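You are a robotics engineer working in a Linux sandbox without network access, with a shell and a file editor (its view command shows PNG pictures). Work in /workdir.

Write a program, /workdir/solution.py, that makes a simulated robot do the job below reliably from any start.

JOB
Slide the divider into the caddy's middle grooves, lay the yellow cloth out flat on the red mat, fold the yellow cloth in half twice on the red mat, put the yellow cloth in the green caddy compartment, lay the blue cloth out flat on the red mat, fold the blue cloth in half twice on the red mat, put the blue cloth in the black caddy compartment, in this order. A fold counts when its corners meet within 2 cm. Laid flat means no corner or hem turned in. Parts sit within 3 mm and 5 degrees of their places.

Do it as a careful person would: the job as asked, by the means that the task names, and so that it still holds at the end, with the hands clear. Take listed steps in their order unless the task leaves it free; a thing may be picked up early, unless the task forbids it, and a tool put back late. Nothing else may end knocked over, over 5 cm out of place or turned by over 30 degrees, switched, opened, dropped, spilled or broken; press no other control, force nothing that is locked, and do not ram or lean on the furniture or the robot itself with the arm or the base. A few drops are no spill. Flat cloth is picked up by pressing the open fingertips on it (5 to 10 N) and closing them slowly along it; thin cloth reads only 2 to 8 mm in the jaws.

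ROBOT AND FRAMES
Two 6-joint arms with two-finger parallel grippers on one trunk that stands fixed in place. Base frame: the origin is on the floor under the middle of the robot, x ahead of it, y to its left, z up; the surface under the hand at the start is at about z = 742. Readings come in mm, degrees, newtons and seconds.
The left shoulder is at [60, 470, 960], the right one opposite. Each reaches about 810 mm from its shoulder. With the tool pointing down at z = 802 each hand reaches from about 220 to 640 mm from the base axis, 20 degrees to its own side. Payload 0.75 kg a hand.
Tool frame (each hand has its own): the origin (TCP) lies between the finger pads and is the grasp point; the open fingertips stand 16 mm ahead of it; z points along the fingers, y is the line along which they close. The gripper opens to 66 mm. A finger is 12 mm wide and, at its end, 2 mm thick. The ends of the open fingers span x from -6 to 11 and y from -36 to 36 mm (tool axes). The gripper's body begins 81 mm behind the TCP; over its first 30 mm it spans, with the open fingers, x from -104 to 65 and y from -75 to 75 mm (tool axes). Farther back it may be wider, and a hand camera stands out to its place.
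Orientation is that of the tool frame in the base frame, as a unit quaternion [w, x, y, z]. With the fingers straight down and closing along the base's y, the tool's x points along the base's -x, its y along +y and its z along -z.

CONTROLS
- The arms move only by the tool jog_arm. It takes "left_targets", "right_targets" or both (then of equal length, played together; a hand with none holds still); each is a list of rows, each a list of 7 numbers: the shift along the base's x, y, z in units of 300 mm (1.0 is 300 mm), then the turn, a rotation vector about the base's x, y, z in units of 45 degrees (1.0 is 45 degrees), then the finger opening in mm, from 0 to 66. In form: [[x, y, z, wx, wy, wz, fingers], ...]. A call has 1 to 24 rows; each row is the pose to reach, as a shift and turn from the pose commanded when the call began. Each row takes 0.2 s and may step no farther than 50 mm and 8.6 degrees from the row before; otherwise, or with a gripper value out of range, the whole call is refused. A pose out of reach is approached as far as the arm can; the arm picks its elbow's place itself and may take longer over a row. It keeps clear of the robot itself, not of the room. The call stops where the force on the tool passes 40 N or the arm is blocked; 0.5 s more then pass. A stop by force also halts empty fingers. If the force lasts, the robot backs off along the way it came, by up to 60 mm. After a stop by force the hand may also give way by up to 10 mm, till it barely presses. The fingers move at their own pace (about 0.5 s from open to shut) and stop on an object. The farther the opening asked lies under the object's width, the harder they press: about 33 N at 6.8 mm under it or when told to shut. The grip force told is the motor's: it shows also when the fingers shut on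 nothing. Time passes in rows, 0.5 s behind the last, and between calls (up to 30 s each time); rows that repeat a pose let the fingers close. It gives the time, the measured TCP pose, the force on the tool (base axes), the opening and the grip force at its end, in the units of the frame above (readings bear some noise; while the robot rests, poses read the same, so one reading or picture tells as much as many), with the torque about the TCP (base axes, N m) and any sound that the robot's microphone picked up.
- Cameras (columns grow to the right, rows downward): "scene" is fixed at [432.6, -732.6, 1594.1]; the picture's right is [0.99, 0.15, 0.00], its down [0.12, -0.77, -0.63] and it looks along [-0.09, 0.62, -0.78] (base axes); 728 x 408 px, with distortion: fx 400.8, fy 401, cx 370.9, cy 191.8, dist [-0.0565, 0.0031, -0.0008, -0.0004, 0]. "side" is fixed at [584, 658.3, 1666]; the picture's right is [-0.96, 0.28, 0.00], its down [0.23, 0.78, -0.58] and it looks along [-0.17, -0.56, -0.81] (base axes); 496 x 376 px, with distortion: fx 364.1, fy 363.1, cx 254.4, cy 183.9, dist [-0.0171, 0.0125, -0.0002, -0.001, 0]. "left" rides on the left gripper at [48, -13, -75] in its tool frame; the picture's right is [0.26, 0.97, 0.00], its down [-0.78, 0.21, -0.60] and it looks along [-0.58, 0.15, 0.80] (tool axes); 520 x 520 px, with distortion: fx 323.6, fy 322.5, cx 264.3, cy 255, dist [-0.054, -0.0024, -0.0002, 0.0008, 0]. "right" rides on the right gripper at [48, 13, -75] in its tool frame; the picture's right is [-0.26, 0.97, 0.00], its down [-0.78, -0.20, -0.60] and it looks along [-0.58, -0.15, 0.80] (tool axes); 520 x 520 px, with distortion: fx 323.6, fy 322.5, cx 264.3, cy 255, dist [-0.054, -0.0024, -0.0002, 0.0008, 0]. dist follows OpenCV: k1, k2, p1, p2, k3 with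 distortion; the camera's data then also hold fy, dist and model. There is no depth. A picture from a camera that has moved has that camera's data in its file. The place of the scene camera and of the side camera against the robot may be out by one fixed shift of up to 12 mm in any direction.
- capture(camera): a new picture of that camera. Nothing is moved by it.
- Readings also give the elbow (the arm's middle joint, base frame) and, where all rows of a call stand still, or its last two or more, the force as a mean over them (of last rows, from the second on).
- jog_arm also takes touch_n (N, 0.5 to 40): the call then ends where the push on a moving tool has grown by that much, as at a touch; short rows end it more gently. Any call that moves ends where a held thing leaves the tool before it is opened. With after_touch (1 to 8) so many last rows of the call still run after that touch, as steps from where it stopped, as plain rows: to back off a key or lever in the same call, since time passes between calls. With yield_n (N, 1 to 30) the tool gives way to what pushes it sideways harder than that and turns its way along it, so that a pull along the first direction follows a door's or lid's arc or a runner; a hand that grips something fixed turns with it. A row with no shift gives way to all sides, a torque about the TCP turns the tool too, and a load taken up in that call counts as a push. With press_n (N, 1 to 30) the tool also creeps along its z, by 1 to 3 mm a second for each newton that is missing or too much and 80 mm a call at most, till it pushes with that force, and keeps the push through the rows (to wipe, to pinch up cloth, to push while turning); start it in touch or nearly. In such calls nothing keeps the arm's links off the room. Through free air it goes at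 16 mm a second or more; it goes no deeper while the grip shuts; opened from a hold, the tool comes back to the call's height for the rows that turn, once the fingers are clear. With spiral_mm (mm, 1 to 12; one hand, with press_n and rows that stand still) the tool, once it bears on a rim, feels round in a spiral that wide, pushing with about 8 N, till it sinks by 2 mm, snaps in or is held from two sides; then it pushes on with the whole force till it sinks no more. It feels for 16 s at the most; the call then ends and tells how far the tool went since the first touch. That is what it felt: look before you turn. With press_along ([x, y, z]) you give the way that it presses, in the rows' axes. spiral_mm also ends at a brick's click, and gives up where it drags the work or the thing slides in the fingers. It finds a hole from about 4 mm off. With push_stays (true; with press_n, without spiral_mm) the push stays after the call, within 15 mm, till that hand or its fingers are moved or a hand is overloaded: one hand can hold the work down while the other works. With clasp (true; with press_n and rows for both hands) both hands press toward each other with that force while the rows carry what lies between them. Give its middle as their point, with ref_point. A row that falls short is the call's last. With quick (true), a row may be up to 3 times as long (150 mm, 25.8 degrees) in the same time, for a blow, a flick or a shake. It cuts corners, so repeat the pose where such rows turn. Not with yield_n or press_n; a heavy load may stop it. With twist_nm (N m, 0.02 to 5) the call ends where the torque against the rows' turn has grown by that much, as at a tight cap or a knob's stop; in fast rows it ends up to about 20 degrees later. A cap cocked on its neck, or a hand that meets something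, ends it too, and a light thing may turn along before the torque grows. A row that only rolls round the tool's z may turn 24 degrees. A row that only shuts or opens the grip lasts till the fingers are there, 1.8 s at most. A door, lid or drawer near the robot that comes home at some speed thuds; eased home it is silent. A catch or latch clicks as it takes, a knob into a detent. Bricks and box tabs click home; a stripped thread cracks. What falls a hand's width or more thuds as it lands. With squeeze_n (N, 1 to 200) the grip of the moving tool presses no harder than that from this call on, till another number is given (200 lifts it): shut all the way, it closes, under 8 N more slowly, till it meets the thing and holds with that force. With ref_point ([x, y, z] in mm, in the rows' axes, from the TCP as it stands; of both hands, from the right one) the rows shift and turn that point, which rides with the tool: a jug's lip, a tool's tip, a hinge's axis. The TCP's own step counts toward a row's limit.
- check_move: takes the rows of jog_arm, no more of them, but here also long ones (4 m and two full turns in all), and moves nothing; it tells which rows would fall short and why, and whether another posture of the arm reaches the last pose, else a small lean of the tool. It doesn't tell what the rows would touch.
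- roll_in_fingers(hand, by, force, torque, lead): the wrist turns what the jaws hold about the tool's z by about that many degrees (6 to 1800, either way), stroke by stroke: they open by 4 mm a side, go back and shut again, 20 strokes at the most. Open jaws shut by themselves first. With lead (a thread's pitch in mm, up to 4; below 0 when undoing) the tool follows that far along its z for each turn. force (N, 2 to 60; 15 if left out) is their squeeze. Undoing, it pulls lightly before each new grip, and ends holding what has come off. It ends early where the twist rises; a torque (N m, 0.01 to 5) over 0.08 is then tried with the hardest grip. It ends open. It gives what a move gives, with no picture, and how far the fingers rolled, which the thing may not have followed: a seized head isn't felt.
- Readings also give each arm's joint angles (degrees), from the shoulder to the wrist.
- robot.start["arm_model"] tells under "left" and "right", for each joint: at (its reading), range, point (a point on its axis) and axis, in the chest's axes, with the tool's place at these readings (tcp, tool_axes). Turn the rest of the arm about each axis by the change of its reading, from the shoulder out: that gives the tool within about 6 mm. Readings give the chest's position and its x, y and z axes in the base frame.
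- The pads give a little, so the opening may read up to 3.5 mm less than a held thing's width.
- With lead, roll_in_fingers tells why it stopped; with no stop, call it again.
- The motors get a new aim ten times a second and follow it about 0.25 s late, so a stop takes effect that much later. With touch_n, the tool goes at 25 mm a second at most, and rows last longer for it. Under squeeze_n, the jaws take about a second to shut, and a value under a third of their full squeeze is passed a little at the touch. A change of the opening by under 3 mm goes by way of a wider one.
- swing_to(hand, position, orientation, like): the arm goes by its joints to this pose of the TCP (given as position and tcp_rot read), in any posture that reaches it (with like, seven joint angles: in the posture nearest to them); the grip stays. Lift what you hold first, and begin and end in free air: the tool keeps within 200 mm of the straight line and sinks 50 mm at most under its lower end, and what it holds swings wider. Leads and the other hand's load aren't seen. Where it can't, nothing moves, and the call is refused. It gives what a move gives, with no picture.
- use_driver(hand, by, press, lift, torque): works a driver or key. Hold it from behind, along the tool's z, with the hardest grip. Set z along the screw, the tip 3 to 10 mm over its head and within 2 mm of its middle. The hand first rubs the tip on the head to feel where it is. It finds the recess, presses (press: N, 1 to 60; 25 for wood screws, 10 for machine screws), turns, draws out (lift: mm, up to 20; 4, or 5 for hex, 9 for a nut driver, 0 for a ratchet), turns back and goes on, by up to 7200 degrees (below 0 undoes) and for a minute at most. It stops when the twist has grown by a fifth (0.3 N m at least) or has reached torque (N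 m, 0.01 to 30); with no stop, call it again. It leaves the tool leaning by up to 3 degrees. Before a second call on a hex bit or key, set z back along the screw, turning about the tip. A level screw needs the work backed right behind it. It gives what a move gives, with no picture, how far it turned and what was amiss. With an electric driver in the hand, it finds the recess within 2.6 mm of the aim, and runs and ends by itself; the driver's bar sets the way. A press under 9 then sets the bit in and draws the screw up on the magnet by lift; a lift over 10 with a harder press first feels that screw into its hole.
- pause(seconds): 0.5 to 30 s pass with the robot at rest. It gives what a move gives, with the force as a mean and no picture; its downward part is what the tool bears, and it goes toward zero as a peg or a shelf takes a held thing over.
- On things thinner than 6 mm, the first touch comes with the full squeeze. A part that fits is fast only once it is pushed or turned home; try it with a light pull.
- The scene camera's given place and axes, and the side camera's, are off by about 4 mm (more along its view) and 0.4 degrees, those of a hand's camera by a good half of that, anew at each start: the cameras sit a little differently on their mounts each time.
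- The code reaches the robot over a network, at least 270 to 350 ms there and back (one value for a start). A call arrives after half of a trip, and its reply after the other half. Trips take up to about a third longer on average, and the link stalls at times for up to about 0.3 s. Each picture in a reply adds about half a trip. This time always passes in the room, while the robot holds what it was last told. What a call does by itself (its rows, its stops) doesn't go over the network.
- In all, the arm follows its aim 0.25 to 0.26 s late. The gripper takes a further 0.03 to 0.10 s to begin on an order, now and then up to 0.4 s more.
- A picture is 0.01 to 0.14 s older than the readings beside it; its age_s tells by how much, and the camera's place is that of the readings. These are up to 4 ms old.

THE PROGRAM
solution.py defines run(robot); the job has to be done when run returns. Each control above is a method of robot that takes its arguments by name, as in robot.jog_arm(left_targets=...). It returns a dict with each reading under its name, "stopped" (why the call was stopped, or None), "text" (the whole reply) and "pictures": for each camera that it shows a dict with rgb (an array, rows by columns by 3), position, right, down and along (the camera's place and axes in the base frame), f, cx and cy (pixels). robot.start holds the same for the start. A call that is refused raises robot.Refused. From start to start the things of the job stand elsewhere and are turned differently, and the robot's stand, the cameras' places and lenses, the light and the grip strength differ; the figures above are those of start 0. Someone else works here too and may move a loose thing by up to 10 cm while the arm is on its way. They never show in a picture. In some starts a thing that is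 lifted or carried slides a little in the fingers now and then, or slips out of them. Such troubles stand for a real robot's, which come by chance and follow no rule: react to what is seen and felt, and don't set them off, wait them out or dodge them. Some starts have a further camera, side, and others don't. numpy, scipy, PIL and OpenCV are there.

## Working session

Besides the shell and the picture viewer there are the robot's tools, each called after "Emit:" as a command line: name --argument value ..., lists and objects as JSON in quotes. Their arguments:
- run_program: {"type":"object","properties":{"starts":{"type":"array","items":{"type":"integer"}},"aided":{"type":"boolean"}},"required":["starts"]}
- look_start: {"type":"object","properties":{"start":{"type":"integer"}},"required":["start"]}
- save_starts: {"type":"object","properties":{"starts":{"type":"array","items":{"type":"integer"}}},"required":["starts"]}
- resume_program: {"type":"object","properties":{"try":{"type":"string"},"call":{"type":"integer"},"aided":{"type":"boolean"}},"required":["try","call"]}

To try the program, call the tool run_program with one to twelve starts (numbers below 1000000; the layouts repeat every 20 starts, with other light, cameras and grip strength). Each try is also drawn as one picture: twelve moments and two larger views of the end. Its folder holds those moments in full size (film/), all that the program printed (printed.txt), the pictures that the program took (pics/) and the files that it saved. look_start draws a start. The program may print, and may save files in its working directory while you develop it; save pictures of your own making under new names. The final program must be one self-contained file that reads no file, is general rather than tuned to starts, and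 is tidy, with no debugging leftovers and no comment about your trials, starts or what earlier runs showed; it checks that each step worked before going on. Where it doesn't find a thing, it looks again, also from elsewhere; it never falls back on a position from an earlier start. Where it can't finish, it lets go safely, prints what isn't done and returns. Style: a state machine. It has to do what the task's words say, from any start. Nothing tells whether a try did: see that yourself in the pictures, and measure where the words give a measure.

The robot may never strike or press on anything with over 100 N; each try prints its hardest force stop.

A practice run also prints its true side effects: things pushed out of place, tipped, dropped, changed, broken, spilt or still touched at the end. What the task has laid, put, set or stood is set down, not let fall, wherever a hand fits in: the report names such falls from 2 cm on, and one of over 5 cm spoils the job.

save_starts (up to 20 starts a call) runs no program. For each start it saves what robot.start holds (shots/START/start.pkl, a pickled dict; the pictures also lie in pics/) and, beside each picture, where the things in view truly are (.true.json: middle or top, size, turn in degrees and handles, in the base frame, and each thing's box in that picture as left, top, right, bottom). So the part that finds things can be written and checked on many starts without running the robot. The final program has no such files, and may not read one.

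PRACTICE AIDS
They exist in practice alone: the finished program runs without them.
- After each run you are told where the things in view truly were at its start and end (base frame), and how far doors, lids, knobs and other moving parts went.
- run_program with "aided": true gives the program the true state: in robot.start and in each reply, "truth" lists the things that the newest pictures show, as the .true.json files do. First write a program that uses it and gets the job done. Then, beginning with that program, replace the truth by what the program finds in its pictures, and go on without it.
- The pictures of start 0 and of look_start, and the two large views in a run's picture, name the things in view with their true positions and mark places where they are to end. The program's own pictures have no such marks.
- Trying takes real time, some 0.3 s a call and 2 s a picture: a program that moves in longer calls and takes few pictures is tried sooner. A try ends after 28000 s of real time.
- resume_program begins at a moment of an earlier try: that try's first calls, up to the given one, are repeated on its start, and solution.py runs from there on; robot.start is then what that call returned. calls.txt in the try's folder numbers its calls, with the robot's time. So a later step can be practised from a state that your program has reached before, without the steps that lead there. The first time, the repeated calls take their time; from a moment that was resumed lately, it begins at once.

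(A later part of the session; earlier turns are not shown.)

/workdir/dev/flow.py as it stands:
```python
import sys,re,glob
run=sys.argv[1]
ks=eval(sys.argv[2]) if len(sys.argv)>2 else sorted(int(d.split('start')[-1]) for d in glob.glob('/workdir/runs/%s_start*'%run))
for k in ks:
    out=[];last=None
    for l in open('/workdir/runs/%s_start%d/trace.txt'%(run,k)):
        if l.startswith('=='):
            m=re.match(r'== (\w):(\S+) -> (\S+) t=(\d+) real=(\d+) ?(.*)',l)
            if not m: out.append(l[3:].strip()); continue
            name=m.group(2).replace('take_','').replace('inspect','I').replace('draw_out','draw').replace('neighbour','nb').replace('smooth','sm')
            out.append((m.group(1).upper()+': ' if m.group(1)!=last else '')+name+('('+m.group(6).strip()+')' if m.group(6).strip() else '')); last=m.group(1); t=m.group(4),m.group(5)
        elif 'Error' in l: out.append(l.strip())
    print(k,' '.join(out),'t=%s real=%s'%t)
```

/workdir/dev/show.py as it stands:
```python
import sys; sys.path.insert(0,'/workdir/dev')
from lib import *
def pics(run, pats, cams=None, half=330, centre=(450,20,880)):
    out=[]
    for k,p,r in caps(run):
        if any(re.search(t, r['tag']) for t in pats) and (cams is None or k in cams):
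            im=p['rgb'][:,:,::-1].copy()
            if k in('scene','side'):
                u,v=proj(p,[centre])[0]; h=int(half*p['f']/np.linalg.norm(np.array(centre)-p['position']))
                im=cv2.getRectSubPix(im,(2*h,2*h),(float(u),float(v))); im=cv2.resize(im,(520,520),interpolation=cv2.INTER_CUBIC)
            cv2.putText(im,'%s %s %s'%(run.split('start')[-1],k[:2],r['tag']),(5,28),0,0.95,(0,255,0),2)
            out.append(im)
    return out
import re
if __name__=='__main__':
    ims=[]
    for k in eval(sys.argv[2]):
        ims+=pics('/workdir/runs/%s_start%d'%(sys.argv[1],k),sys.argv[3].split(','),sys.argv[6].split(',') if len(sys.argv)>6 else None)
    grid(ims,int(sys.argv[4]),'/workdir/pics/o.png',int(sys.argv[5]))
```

```bash
cd /workdir/dev; python3 flow.py 022 | sed 's/np.float64//g; s/((\([0-9.]*\), (\([-0-9.]*\)), \([0-9]*\)))/(\1,\2,\3)/g'
```

```text
127 D: find_mat1 find_mat2 find1 grasp1 carry1 insert1 check1 check1 B: I1(27k [174 134 135 212] m27 r25) any1(([73.0, 250.0], 0.7)) draw1 tail1((2.1, -0.0, 342)) comb1 tail2((1.3, -0.2, 327)) nb1 I2(74k [297 253 278 269] m8 r16) sm1 I3(75k [293 257 293 260] m12 r8) unroll1 I4(87k [295 296 297 296] m11 r7 l88@2) pull1 I5(88k [299 297 296 297] m11 r8 l98@2) fold_once1((False, 15, 3)) check_once1(43.7k [146 296 145 294] b[3 5 2 4]) fold_twice1 check_twice1(25.4k [154 146 147 148] b[ 4  9 40 20]) stow1 check_stowed1(28.4k [269  48 249 136] b[28 11 16 31]) hard 9.2 check_stowed1 Y: I1(24k [162 176 161 144] m44 r24) any1(([-97.0, 218.0], 1.0)) draw1 tail1((0.9, -0.1, 342)) nb1 I2(74k [276 255 284 280] m20 r15) sm1 I3(75k [272 267 306 251] m20 r20) unroll1 I4(87k [293 295 298 299] m8 r6 l56@2) pull1 I5(87k [297 296 296 298] m7 r5 l34@1) fold_once1((False, 10, 3)) check_once1(46.2k [155 289 143 302] b[21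  5  4  5]) fold_twice1 check_twice1(24.2k [160 148 164 133] b[ 6  7 15 10]) stow1 CLOCK hard 0.1 check_stowed1 t=813 real=2757
132 D: find_mat1 find1 grasp1 carry1 insert1 check1 check1 Y: I1(25k [163 177 172 146] m50 r24) any1(([-97.0, 219.0], 0.6)) draw1 tail1((1.1, 0.8, 363)) comb1 tail2((1.4, 0.6, 355)) draw2 tail3((1.0, 0.2, 353)) nb1 I2(36k [201 378 161 114] m18 r33) any2(([211.0, 143.0], 1.0)) draw3 tail4(None) comb2 tail5((2.1, 0.7, 187)) draw4 tail6((1.3, 0.8, 212)) comb3 tail7((0.7, 1.1, 212)) draw5 tail8((3.9, 1.0, 242)) comb4 tail9((6.6, 1.5, 284)) draw6 tail10(None) comb5 tail11((4.5, 0.7, 254)) t=476 real=2237
133 D: find_mat1 find1 grasp1 carry1 insert1 reseat1 carry2 insert2 check1 find2 grasp2 carry3 insert3 reseat2 carry4 insert4 check2 check2 Y: I1(25k [161 175 168 148] m50 r25) any1(([-98.0, 219.0], 1.0)) draw1 tail1((4.4, 1.4, 348)) comb1 tail2((1.0, 0.8, 339)) nb1 draw2 tail3((2.5, -0.1, 347)) comb2 tail4((3.0, 0.1, 356)) draw3 tail5((1.7, 0.1, 364)) nb2 I2(40k [204 121 174 389] m20 r32) any2(([140.0, -143.0], 2.5)) draw4 tail6((1.5, 0.6, 264)) comb3 tail7((1.5, 0.5, 300)) draw5 I3(14k [130  56 147 160] m19 r23) any3(([-55.0, 80.0], 0.8)) draw6 I4(13k [135 110 123 123] m30 r15) any4(([-1.0, -33.0], 1.6)) I5(13k [134 111 125 124] m31 r16) any5(([39.0, 88.0], 1.9)) draw7 I6(13k [121  97  85 143] m23 r21) any6(([-31.0, 76.0], 1.4)) draw8 I7(14k [110 139 153  83] m27 r22) any7(([-33.0, -73.0], 2.0)) draw9 I8(14k [ 79 151 140 119] m28 r23) any8(([20.0, 46.0], 0.9)) draw10 CLOCK I9 t=684 real=2643
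134 D: find_mat1 find1 grasp1 carry1 insert1 check1 check1 Y: I1(25k [165 173 169 146] m49 r24) any1(([-98.0, 218.0], 1.0)) draw1 tail1((0.6, 0.4, 343)) nb1 I2(68k [319 254 230 251] m30 r22) sm1 I3(79k [291 284 286 269] m10 r8) unroll1 I4(87k [294 295 297 298] m13 r9 l156@1) pull1 I5(87k [296 297 294 297] m12 r9 l120@1) fold_once1((True, 6, 3)) check_once1(44.8k [142 302 144 298] b[4 7 2 2]) fold_twice1 I6(18k [132 162 119 144] m15 r10) any2(([16.0, -19.0], 1.5)) draw2 tail2((1.7, 0.2, 275)) comb1 tail3((1.6, -0.3, 293)) draw3 tail4((1.6, -0.1, 252)) nb2 draw4 tail5((4.2, 2.7, 199)) comb2 tail6(None) draw5 tail7((3.7, 1.9, 208)) comb3 tail8(None) draw6 tail9((3.4, 1.5, 219)) comb4 tail10((6.2, 1.5, 268)) draw7 tail11((1.3, 0.0, 220)) nb3 draw8 tail12((1.2, 0.5, 160)) CLOCK I7 t=686 real=2680
135 D: find_mat1 find1 grasp1 carry1 insert1 check1 check1 Y: I1(24k [171 181 150 147] m46 r24) any1(([-97.0, 220.0], 1.1)) draw1 tail1((0.8, 0.2, 332)) nb1 I2(76k [291 269 290 259] m8 r6) sm1 I3(77k [298 260 293 265] m6 r4) unroll1 I4(88k [296 296 296 301] m7 r5 l28@1) fold_once1((False, 10, 6)) check_once1(48.4k [156 291 160 296] b[8 5 3 3]) fold_twice1 check_twice1(24.4k [159 132 161 155] b[ 6  8 13 19]) stow1 check_stowed1(24.1k [156 158 140 154] b[12 11  5  7]) hard 1.8 check_stowed1 B: I1(27k [176 135 132 210] m28 r26) any1(([73.0, 247.0], 0.7)) draw1 tail1((2.2, 0.7, 337)) comb1 tail2((2.2, 1.0, 345)) draw2 tail3((2.8, 1.1, 334)) comb2 tail4((2.4, 0.5, 320)) draw3 tail5((2.8, 0.5, 316)) comb3 tail6((1.4, 0.2, 334)) nb1 I2(73k [289 256 293 249] m15 r11) sm1 I3(74k [289 258 292 254] m10 r7) unroll1 I4(87k [296 297 296 297] m5 r4 l11@0) fold_once1((True, 6, 3)) check_once1(43.7k [131 296 146 300] b[ 2 10  4  3]) fold_twice1 check_twice1(27.5k [134 148 187 182] b[13 11 30 14]) CLOCK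 I5 t=729 real=2641
136 D: find_mat1 find1 grasp1 carry1 insert1 check1 check1 Y: I1(25k [167 172 167 145] m47 r24) any1(([-98.0, 217.0], 1.3)) draw1 tail1((0.9, 0.1, 357)) nb1 I2(76k [290 252 269 291] m24 r18) sm1 I3(75k [257 275 310 256] m19 r16) unroll1 I4(86k [289 295 299 296] m17 r12 l245@1) pull1 I5(86k [291 298 298 294] m13 r9 l131@1) fold_once1((False, 15, 6)) check_once1(48.6k [161 286 158 298] b[11  4  2  2]) fold_twice1 check_twice1(24.9k [160 147 151 155] b[ 6  3  5 13]) stow1 check_stowed1(14.0k [134 113  58 183] b[ 6 14 16  5]) check_stowed1 B: I1(28k [172 157 116 193] m25 r30) any1(([73.0, 250.0], 0.7)) draw1 tail1((2.4, 0.8, 330)) comb1 tail2((2.7, 0.1, 349)) draw2 tail3((2.9, 0.0, 342)) comb2 tail4((2.1, 0.3, 336)) draw3 tail5((2.0, 0.0, 335)) nb1 CLOCK I2 t=682 real=2564
137 D: find_mat1 find1 find2 grasp1 carry1 insert1 check1 check1 Y: I1(25k [165 170 168 145] m48 r24) any1(([-98.0, 219.0], 0.9)) draw1 tail1((1.1, 1.1, 270)) comb1 tail2((1.6, -0.2, 314)) nb1 draw2 tail3((1.2, 0.6, 241)) tail4((0.9, 0.3, 240)) nb2 I2(75k [278 259 258 306] m13 r18) sm1 I3(75k [279 262 289 272] m19 r13) unroll1 I4(85k [294 279 296 300] m10 r8 l150@1) pull1 I5(87k [295 295 295 299] m13 r9 l139@2) fold_once1((True, 6, 6)) check_once1(44.7k [144 295 145 296] b[4 6 5 2]) fold_twice1 I6(35k [146 275 141 226] m12 r25) any2(([-87.0, 125.0], 0.8)) draw3 tail5((0.9, -0.2, 231)) draw4 tail6((1.4, -0.2, 328)) nb3 draw5 tail7((1.5, 0.5, 324)) comb2 tail8((1.8, 0.4, 300)) draw6 CLOCK tail9 t=682 real=2574
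138 D: find_mat1 find1 grasp1 carry1 insert1 check1 check1 B: I1(28k [171 139 149 212] m28 r27) any1(([73.0, 249.0], 0.6)) draw1 tail1((4.2, 1.5, 337)) comb1 tail2((1.8, 0.8, 300)) draw2 tail3((2.2, 1.5, 338)) comb2 tail4((2.1, 0.3, 350)) draw3 tail5((1.7, 0.3, 340)) nb1 draw4 tail6((4.5, 1.5, 302)) comb3 tail7((2.9, 1.3, 309)) draw5 tail8((3.2, 1.2, 290)) comb4 tail9((2.4, 1.6, 332)) t=332 real=1230
139 D: find_mat1 find1 grasp1 carry1 insert1 check1 check1 B: I1(28k [178 141 127 196] m25 r29) any1(([74.0, 249.0], 0.6)) draw1 tail1((1.9, -0.4, 342)) nb1 I2(75k [303 268 279 251] m12 r9) sm1 I3(77k [297 256 294 267] m10 r11) unroll1 I4(88k [297 297 298 298] m8 r6 l47@2) fold_once1((False, 15, 3)) check_once1(45.4k [137 295 159 299] b[ 2  6 14  8]) fold_twice1 check_twice1(24.4k [156 146 160 157] b[15  4 14  4]) stow1 check_stowed1(23.8k [144 161 148 151] b[14 11  3  3]) hard 2.2 check_stowed1 Y: I1(25k [162 178 167 144] m49 r25) any1(([-98.0, 218.0], 0.6)) draw1 tail1((1.4, 0.8, 331)) comb1 tail2((1.1, 0.5, 356)) nb1 I2(74k [292 261 279 260] m6 r10) sm1 I3(76k [288 261 297 260] m7 r18) unroll1 I4(87k [297 292 298 298] m7 r5 l65@0) fold_once1((False, 10, 3)) check_once1(43.0k [138 294 135 302] b[4 6 3 4]) fold_twice1 check_twice1(25.1k [136 143 171 139] b[ 5  7 26 16]) stow1 CLOCK hard 0.3 check_stowed1 t=817 real=2970
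140 D: find_mat1 find1 grasp1 carry1 insert1 check1 check1 B: I1(28k [171 154 118 196] m22 r30) any1(([73.0, 248.0], 0.6)) draw1 tail1((2.2, 0.2, 340)) comb1 tail2((1.8, -0.4, 346)) nb1 I2(73k [288 257 291 253] m11 r7) sm1 I3(76k [291 261 295 260] m20 r15) any2(([49.0, -171.0], 2.1)) draw2 tail3((0.6, 0.5, 241)) draw3 tail4((1.2, -0.2, 247)) nb2 draw4 tail5((2.2, -0.2, 224)) comb2 tail6((3.7, 1.4, 263)) draw5 tail7((3.2, 1.4, 214)) comb3 tail8((1.4, 0.3, 249)) nb3 draw6 tail9((1.9, 1.5, 236)) comb4 tail10((2.5, 0.0, 246)) draw7 tail11((0.9, 0.4, 257)) nb4 draw8 tail12((1.7, 1.6, 248)) comb5 tail13((2.1, 0.8, 279)) draw9 tail14((1.9, 1.2, 270)) comb6 tail15((2.3, 0.8, 274)) t=634 real=2711
141 D: find_mat1 find1 grasp1 carry1 insert1 check1 check1 B: I1(27k [176 137 134 204] m25 r27) any1(([73.0, 250.0], 0.7)) draw1 tail1((2.6, 0.9, 342)) comb1 tail2((2.1, -0.3, 344)) nb1 I2(72k [297 255 289 247] m12 r10) sm1 I3(75k [289 262 292 260] m8 r10) unroll1 I4(87k [292 298 298 296] m7 r5 l36@1) pull1 I5(87k [294 296 296 297] m8 r5 l38@2) fold_once1((False, 10, 6)) check_once1(48.0k [156 296 161 298] b[2 3 4 2]) fold_twice1 check_twice1(25.2k [156 155 149 151] b[11 25  5  4]) stow1 check_stowed1(20.6k [139  94 158 144] b[23  6 24 11]) hard 11.7 check_stowed1 Y: I1(25k [163 179 169 146] m49 r24) any1(([-101.0, 219.0], 1.0)) draw1 tail1((1.3, 0.7, 336)) comb1 tail2((1.3, 0.2, 357)) nb1 I2(63k [240 225 299 263] m26 r30) sm1 I3(63k [240 225 300 263] m26 r30) sm2 CLOCK I4 t=694 real=2572
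142 D: find_mat1 find1 grasp1 carry1 insert1 check1 check1 B: I1(28k [171 142 149 201] m27 r28) any1(([73.0, 251.0], 0.5)) draw1 tail1((1.9, 0.2, 336)) comb1 tail2((1.8, -0.4, 347)) nb1 I2(73k [290 258 291 248] m12 r9) sm1 I3(73k [282 249 291 267] m11 r9) unroll1 I4(84k [297 285 297 284] m6 r11 l32@3) pull1 I5(87k [298 296 296 296] m9 r6 l58@2) fold_once1((False, 15, 6)) check_once1(42.9k [135 291 139 298] b[13 13  3 15]) fold_twice1 check_twice1(24.6k [146 149 156 152] b[14 11 31 15]) stow1 check_stowed1(21.7k [ 36 230 129 202] b[ 9 35  3 13]) check_stowed1 Y: I1(25k [173 185 160 143] m49 r23) any1(([-98.0, 219.0], 1.0)) draw1 tail1((1.7, 0.9, 312)) comb1 tail2((2.3, 0.2, 306)) draw2 tail3((1.9, 0.2, 352)) nb1 I2(73k [241 261 296 309] m25 r19) sm1 I3(70k [296 246 249 278] m27 r19) unroll1 I4(86k [295 294 293 295] m14 r10 l160@1) pull1 I5(86k [299 292 295 290] m8 r8 l57@2) fold_once1((False, 10, 6)) check_once1(44.2k [145 284 145 300] b[13  7  4  5]) fold_twice1 check_twice1(25.2k [158 146 159 153] b[9 3 6 9]) stow1 check_stowed1(22.4k [151 150 123 181] b[ 6  7 12  6]) check_stowed1 t=767 real=2689
```

```bash
cd /workdir/dev; rm -f ../pics/o.png; python3 flat.py 022 "[127,135,136,139,141,142]" check_twice 6 115 115 0.7
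```

```text
(no output)
```

View /workdir/pics/o.png

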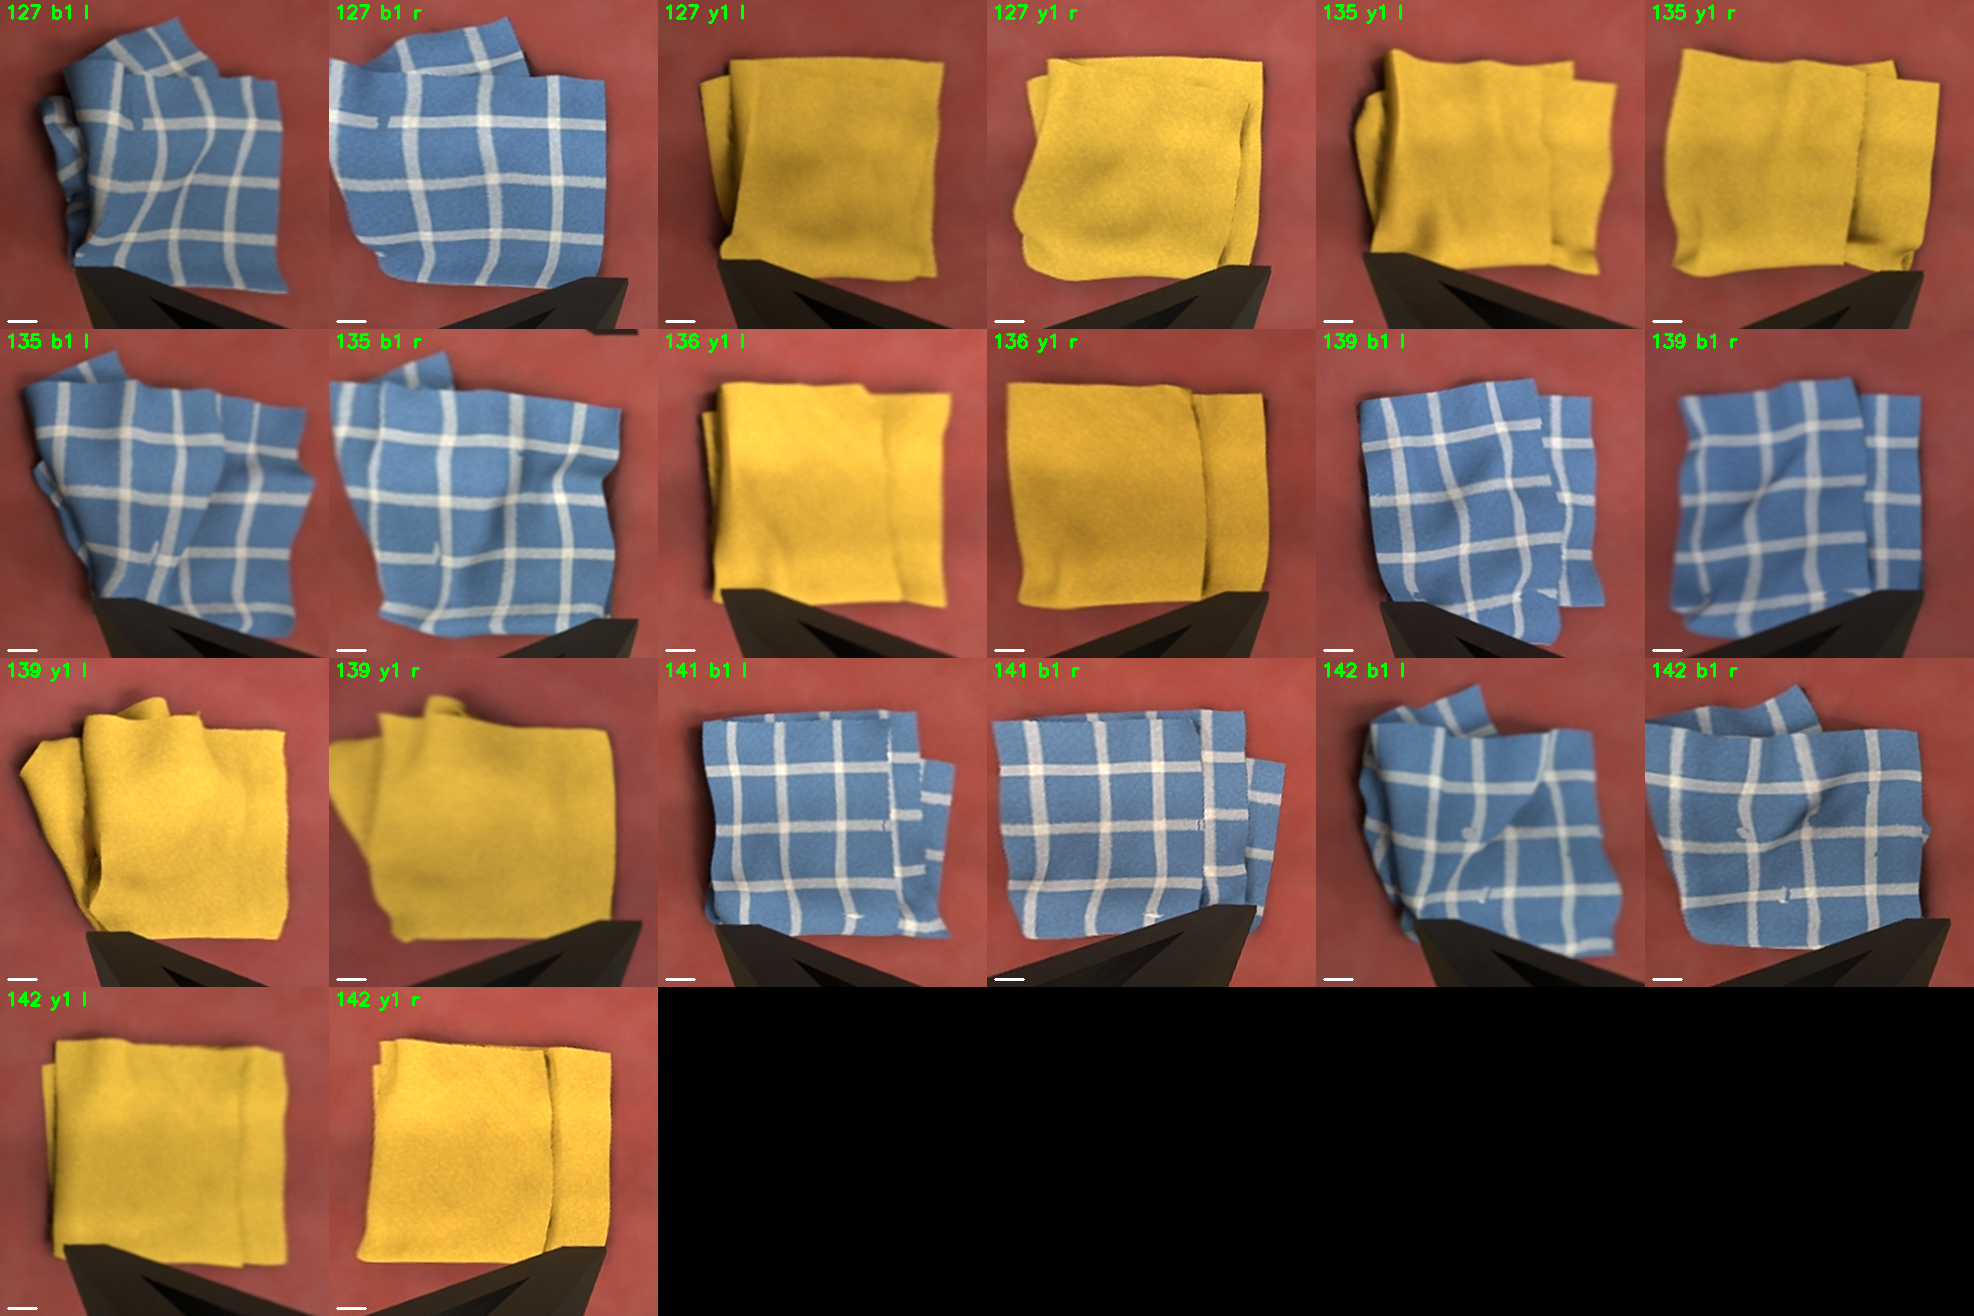

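```bash
cd /workdir/dev; rm -f ../pics/o.png; python3 flat.py 022 "[127,134,135,136,137,139,141,142]" check_once 7 170 105 0.75 right
```

```text
(no output)
```

View /workdir/pics/o.png

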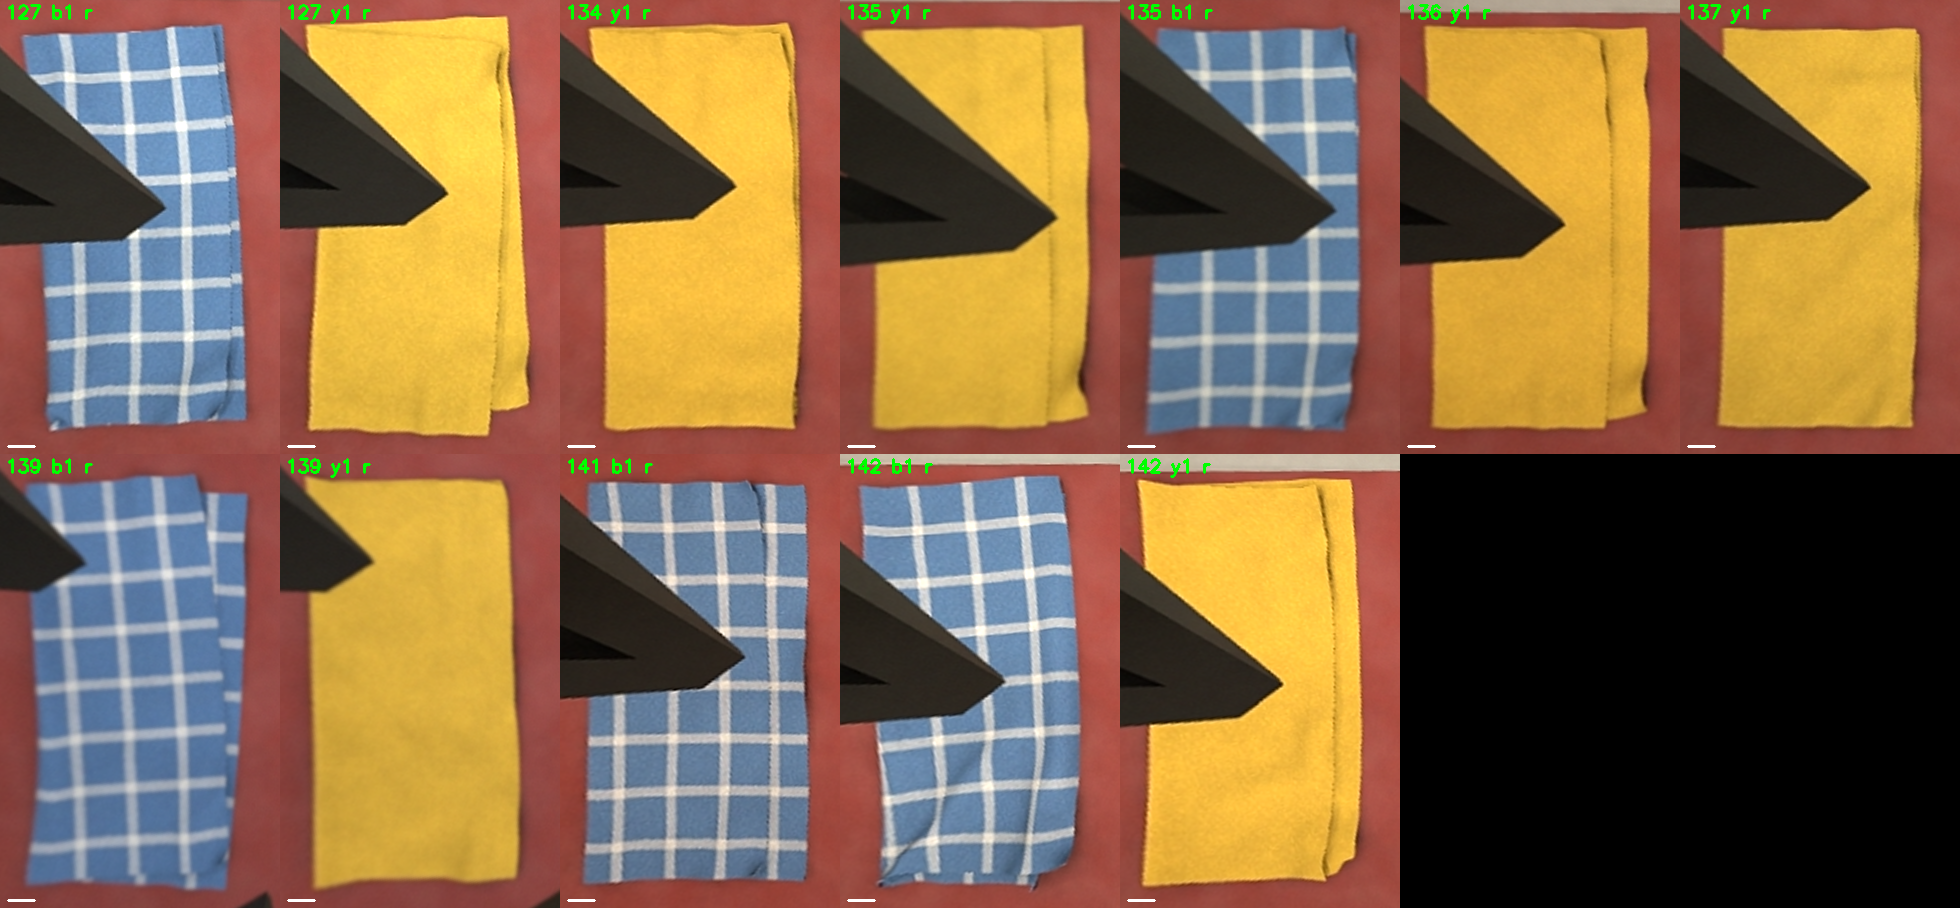

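```bash
cd /workdir/dev; rm -f ../pics/o.png; for k in 134 135 137 127 139 142 136 141; do echo $k; grep -E "PINCH .:(fold_twice|stow)" ../runs/022_start$k/trace.txt; done; grep "fold_twice1" ../runs/022_start134/trace.txt | cut -c1-330;  python3 show.py 022 "[134,135,137]" "fold_twice1.*shut,fold_twice1.*hang" 5 400 right,scene
```

```text
134
PINCH y:fold_twice1 True [('left', 1.7, 33.1), ('right', 1.2, 33.1)]
135
PINCH y:fold_twice1 True [('left', 1.8, 32.9), ('right', 2.1, 33.3)]
PINCH y:stow1 True [('right', 3.2, 33.5)]
PINCH b:fold_twice1 True [('left', 1.3, 33.0), ('right', 1.1, 33.1)]
137
PINCH y:fold_twice1 True [('left', 1.8, 25.7), ('right', 6.2, 10.6)]
127
PINCH b:fold_twice1 True [('left', 2.2, 33.3), ('right', 8.8, 18.5)]
PINCH b:stow1 True [('right', 2.1, 28.6)]
PINCH y:fold_twice1 True [('left', 1.5, 32.8), ('right', 1.9, 17.5)]
PINCH y:stow1 True [('right', 2.5, 33.5)]
139
PINCH b:fold_twice1 True [('left', 3.3, 23.5), ('right', 1.7, 21.3)]
PINCH b:stow1 True [('right', 9.5, 22.9)]
PINCH y:fold_twice1 True [('left', 7.3, 18.0), ('right', 2.0, 8.2)]
PINCH y:stow1 True [('right', 1.8, 23.0)]
142
PINCH b:fold_twice1 True [('left', 1.9, 33.0), ('right', 1.7, 27.3)]
PINCH b:stow1 True [('right', 1.5, 33.0)]
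PINCH y:fold_twice1 True [('left', 1.9, 18.6), ('right', 1.8, 23.8)]
PINCH y:stow1 True [('right', 2.6, 26.9)]
136
PINCH y:fold_twice1 True [('left', 1.5, 19.8), ('right', 2.5, 2.1)]
PINCH y:stow1 True [('right', 7.7, 12.5)]
141
PINCH b:fold_twice1 True [('left', 1.9, 17.0), ('right', 1.7, 21.0)]
PINCH b:stow1 True [('right', 10.9, 18.9)]
#156 y:fold_twice1 pinch_line t=328.0 n24   | l tip[418.5 148.5 944.4] aim[423.3 149.3 927.6] yaw36 lean[-2. -8.] F[-1.  0.  1.] o53.4 g0 | r tip[ 426.7 -153.1  945.3] aim[ 424.  -146.5  929.2] yaw33 lean[-1.  4.] F[2. 0. 2.] o45.9 g0
#157 y:fold_twice1 pinch_line t=331.6 n11   | l tip[421.6  83.6 838.1] aim[426.2  79.9 844.2] yaw91 lean[ -0. -14.] F[-6.  6.  1.] o47.3 g0 | r tip[423.9 -53.4 837.5] aim[428.3 -51.8 845. ] yaw1 lean[-0.  8.] F[-7. -7.  1.] o37.6 g0
#160 y:fold_twice1 pinch_line.pinch.pinch.touch_down t=335.1 n3   | l tip[430.5  75.3 771.2] aim[425.8  79.8 766.3] yaw91 lean[  1. -15.] F[ 1. -2.  2.] o47.3 g0 | r tip[428.1 -45.1 774. ] aim[428.9 -50.8 767. ] yaw1 lean[ 0. 10.] F[1. 0. 3.] o37.6 g0
#161 y:fold_twice1 pinch_line.pinch.pinch.touch_down t=336.5 n3   | l tip[421.5  83.8 744.9] aim[422.7  83.3 745.3] yaw91 lean[  0. -15.] F[ 1. -2.  6.] o47.3 g0 | r tip[428.9 -56.4 744.9] aim[429.5 -54.8 746. ] yaw1 lean[-0.  9.] F[-0.  2.  4.] o37.6 g0
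#162 y:fold_twice1 pinch_line.pinch.pinch t=340.2 n14   | l tip[422.5  82.  745. ] aim[421.5  83.8 744.9] yaw91 lean[  0. -16.] F[-4.  3.  9.] o6.6 g17 | r tip[430.7 -39.7 742.3] aim[418.1 -26.2 744.9] yaw0 lean[-0.  9.] F[ -6. -12.   9.] o6.9 g5
#163 y:fold_twice1 pinch_line.pinch.pinch t=343.2 n3   | r tip[431.5 -39.8 743.1] aim[430.7 -39.7 742.3] yaw0 lean[-0.  9.] F[1. 1. 2.] o1.2 g33
PINCH y:fold_twice1 True [('left', 1.7, 33.1), ('right', 1.2, 33.1)]
#166 y:fold_twice1 lay t=347.0 n10   | l tip[488.3  67.1 887. ] aim[494.8  62.6 900.6] yaw87 lean[ -1. -12.] F[-11.   9.  -0.] o1.7 g33 | r tip[483.9 -50.7 893.1] aim[495.  -61.1 901. ] yaw-3 lean[-1. 13.] F[-9. -7. -0.] o0.6 g34
   MOVE y:fold_twice1 start_again.let_go the other arm is in the way
== y:fold_twice1 -> inspect t=347 real=1164  
```

View /workdir/pics/o.png

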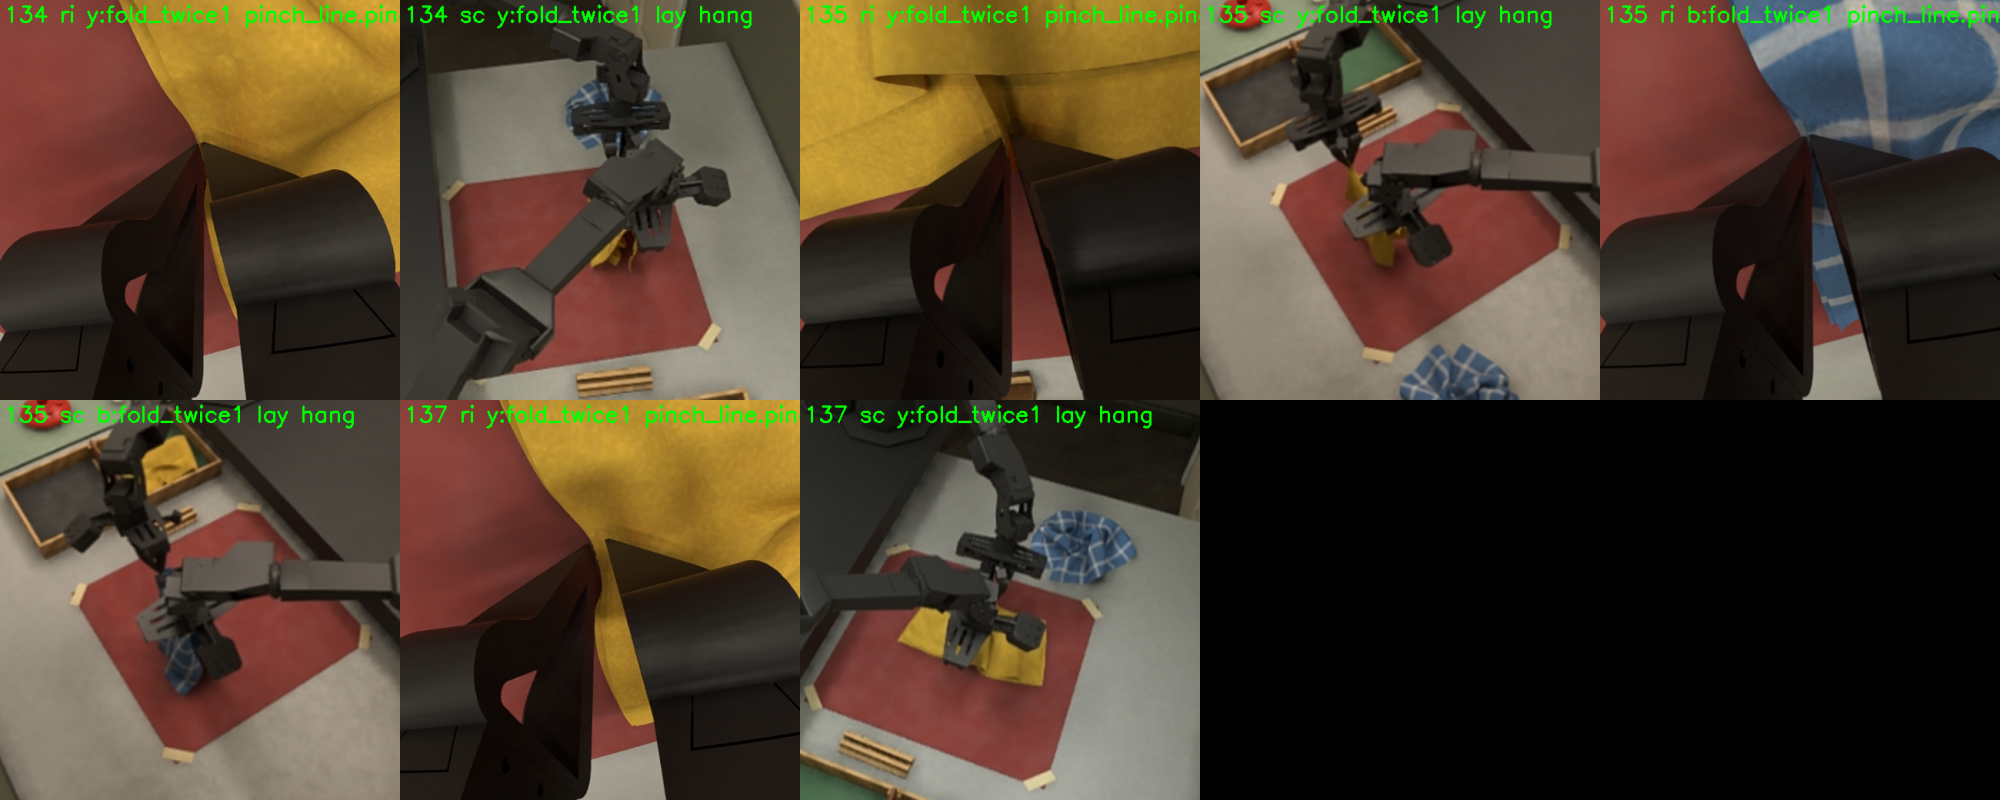

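```bash
cd /workdir/dev; rm -f ../pics/o.png; python3 show.py 022 "[135,136,139,141,142,127]" "stow1.*shut,check_stowed1 $" 6 330 right
```

```text
(no output)
```

View /workdir/pics/o.png

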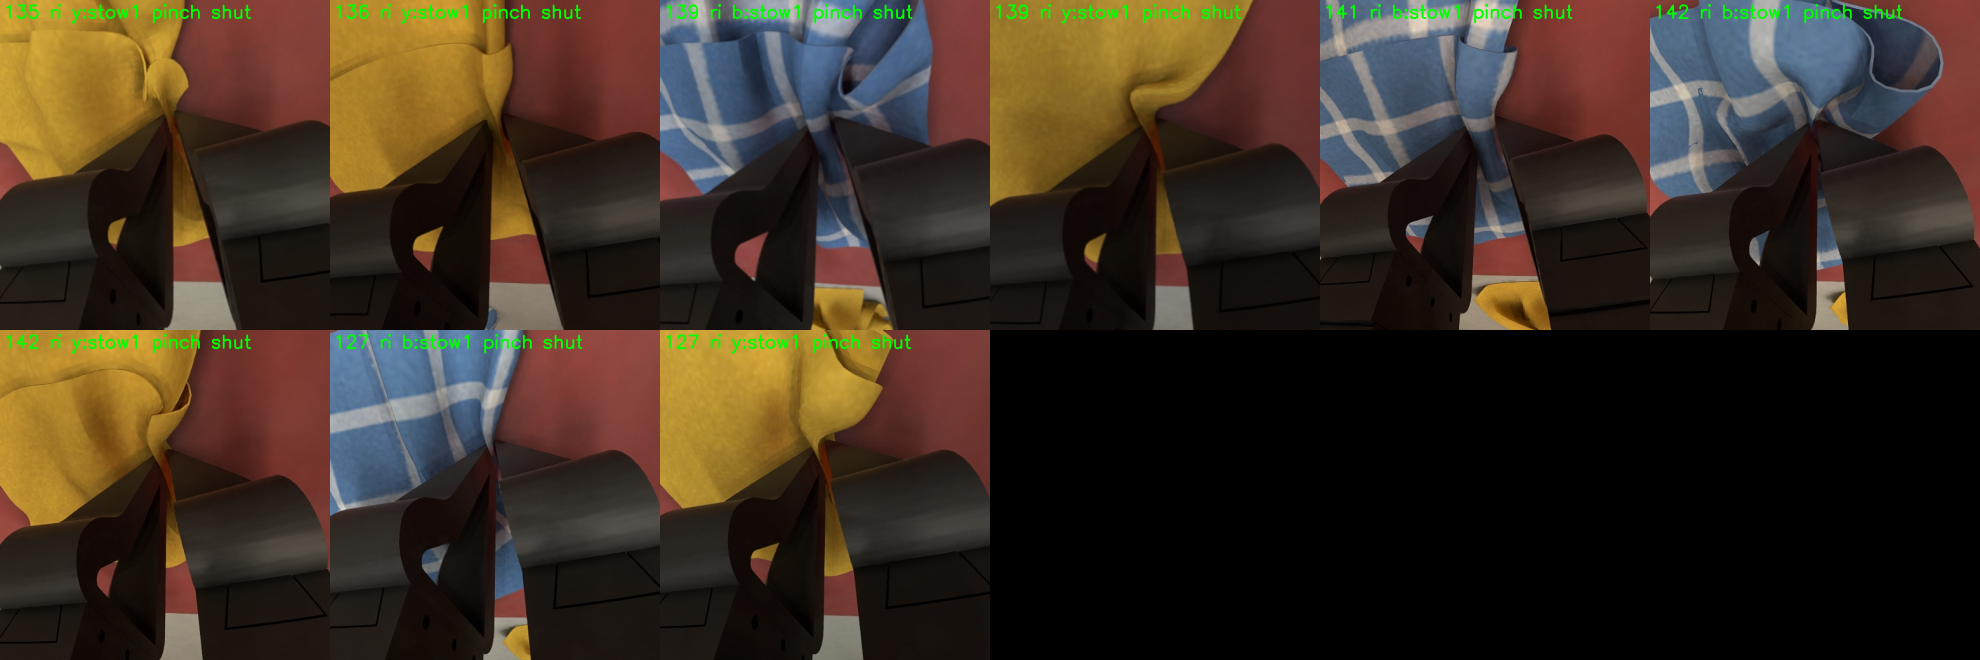

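```bash
cd /workdir/dev; rm -f ../pics/o.png; python3 show.py 022 "[135,136,139,141,142]" "check_stowed1.*closeup,:stow1.*hang" 6 330 right,scene; grep -h ":stow1" ../runs/022_start141/trace.txt | cut -c1-220
```

```text
#193 b:stow1  t=417.1 n9   | l tip[ 405.2  198.1 1019. ] aim[ 405.   196.  1023.4] yaw-126 lean[-1. -1.] F[-5.  3. -2.] o65.7 g0
#194 b:stow1 see_caddy t=420.7 n13   | r tip[ 331.6 -320.1 1057.3] aim[ 329.6 -320.3 1065.2] yaw1 lean[-19.  -2.] F[ 0. -0. -3.] o65.4 g0
#196 b:stow1 see_caddy t=425.1 n14   | r tip[ 402.6 -433.5 1049. ] aim[ 401.5 -436.5 1044.9] yaw90 lean[ -2. -13.] F[6. 3. 3.] o65.4 g0
#198 b:stow1  t=429.5 n11   | r tip[299.1 -36.5 855.6] aim[305.5 -29.1 857. ] yaw91 lean[ 8. -1.] F[-3. -8. -0.] o48.7 g0
#200 b:stow1 pinch.pinch.touch_down t=431.8 n3   | r tip[317.5  -5.  766.1] aim[319.1  -3.9 764.9] yaw91 lean[ 7. -0.] F[-3. -8.  1.] o48.7 g0
#201 b:stow1 pinch.pinch.touch_down t=433.1 n2   | r tip[321.  -3. 745.] aim[320.1  -3.  743.9] yaw91 lean[7. 0.] F[ -5. -11.   6.] o49.1 g0
#202 b:stow1 pinch.pinch t=436.9 n14   | r tip[347.5   3.1 743.1] aim[361.3  -9.1 744.9] yaw92 lean[7. 1.] F[-10.  -9.   9.] o10.9 g19
#203 b:stow1 pinch.pinch t=438.1 n2   | r tip[347.7   3.1 743.1] aim[347.5   3.1 743.1] yaw92 lean[7. 1.] F[-10.  -8.   9.] o10.9 g19
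#204 b:stow1 pinch.pinch t=439.4 n2   | r tip[347.9   3.2 743.1] aim[347.7   3.1 743.1] yaw92 lean[7. 1.] F[-9. -8.  9.] o10.9 g19
PINCH b:stow1 True [('right', 10.9, 18.9)]
#206 b:stow1 park t=443.6 n13   | l tip[ 348.   399.7 1033.1] aim[ 347.4  400.9 1032.4] yaw-46 lean[-1.  1.] F[ 5. -1.  2.] o65.7 g0
#207 b:stow1  t=448.9 n22   | r tip[ 520.2 -302.1  919.6] aim[ 507.8 -294.8  936.8] yaw180 lean[-3. -0.] F[-0.  0. -4.] o9.0 g16
#210 b:stow1  t=453.1 n24  REACH | r tip[ 509.4 -384.9  842.1] aim[ 506.4 -460.   768. ] yaw181 lean[1. 6.] F[4. 1. 1.] o9.0 g16
#211 b:stow1  t=454.2 n24  REACH | r tip[ 510.1 -386.   841.4] aim[ 504.5 -462.2  766.5] yaw181 lean[2. 6.] F[ 2. -0.  0.] o9.0 g15
#212 b:stow1  t=455.3 n24  REACH | r tip[ 510.3 -386.9  840.3] aim[ 504.5 -462.2  766.5] yaw181 lean[2. 6.] F[2. 1. 2.] o9.0 g16
#213 b:stow1  t=456.3 n24  REACH | r tip[ 510.2 -389.2  838.8] aim[ 504.5 -462.2  766.5] yaw180 lean[2. 6.] F[ 0. -0.  2.] o9.0 g15
#214 b:stow1  t=457.5 n24  REACH | r tip[ 510.6 -390.2  836.5] aim[ 504.5 -462.2  766.5] yaw180 lean[2. 6.] F[0. 0. 2.] o9.0 g15
#215 b:stow1  t=458.6 n24  REACH | r tip[ 509.9 -392.1  834.2] aim[ 504.5 -462.2  766.5] yaw180 lean[1. 6.] F[1. 0. 2.] o9.0 g15
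#216 b:stow1  t=459.8 n24  REACH | r tip[ 510.  -393.1  831.7] aim[ 504.5 -462.2  766.5] yaw180 lean[1. 6.] F[1. 0. 3.] o9.0 g15
   MOVE b:stow1  out of reach
#217 b:stow1 let_go t=467.1 n8   | r tip[ 501.3 -402.6  817.1] aim[ 510.1 -401.3  833.8] yaw179 lean[-2.  0.] F[-0.  1. -4.] o26.3 g0
== b:stow1 -> check_stowed t=467 real=1623  
```

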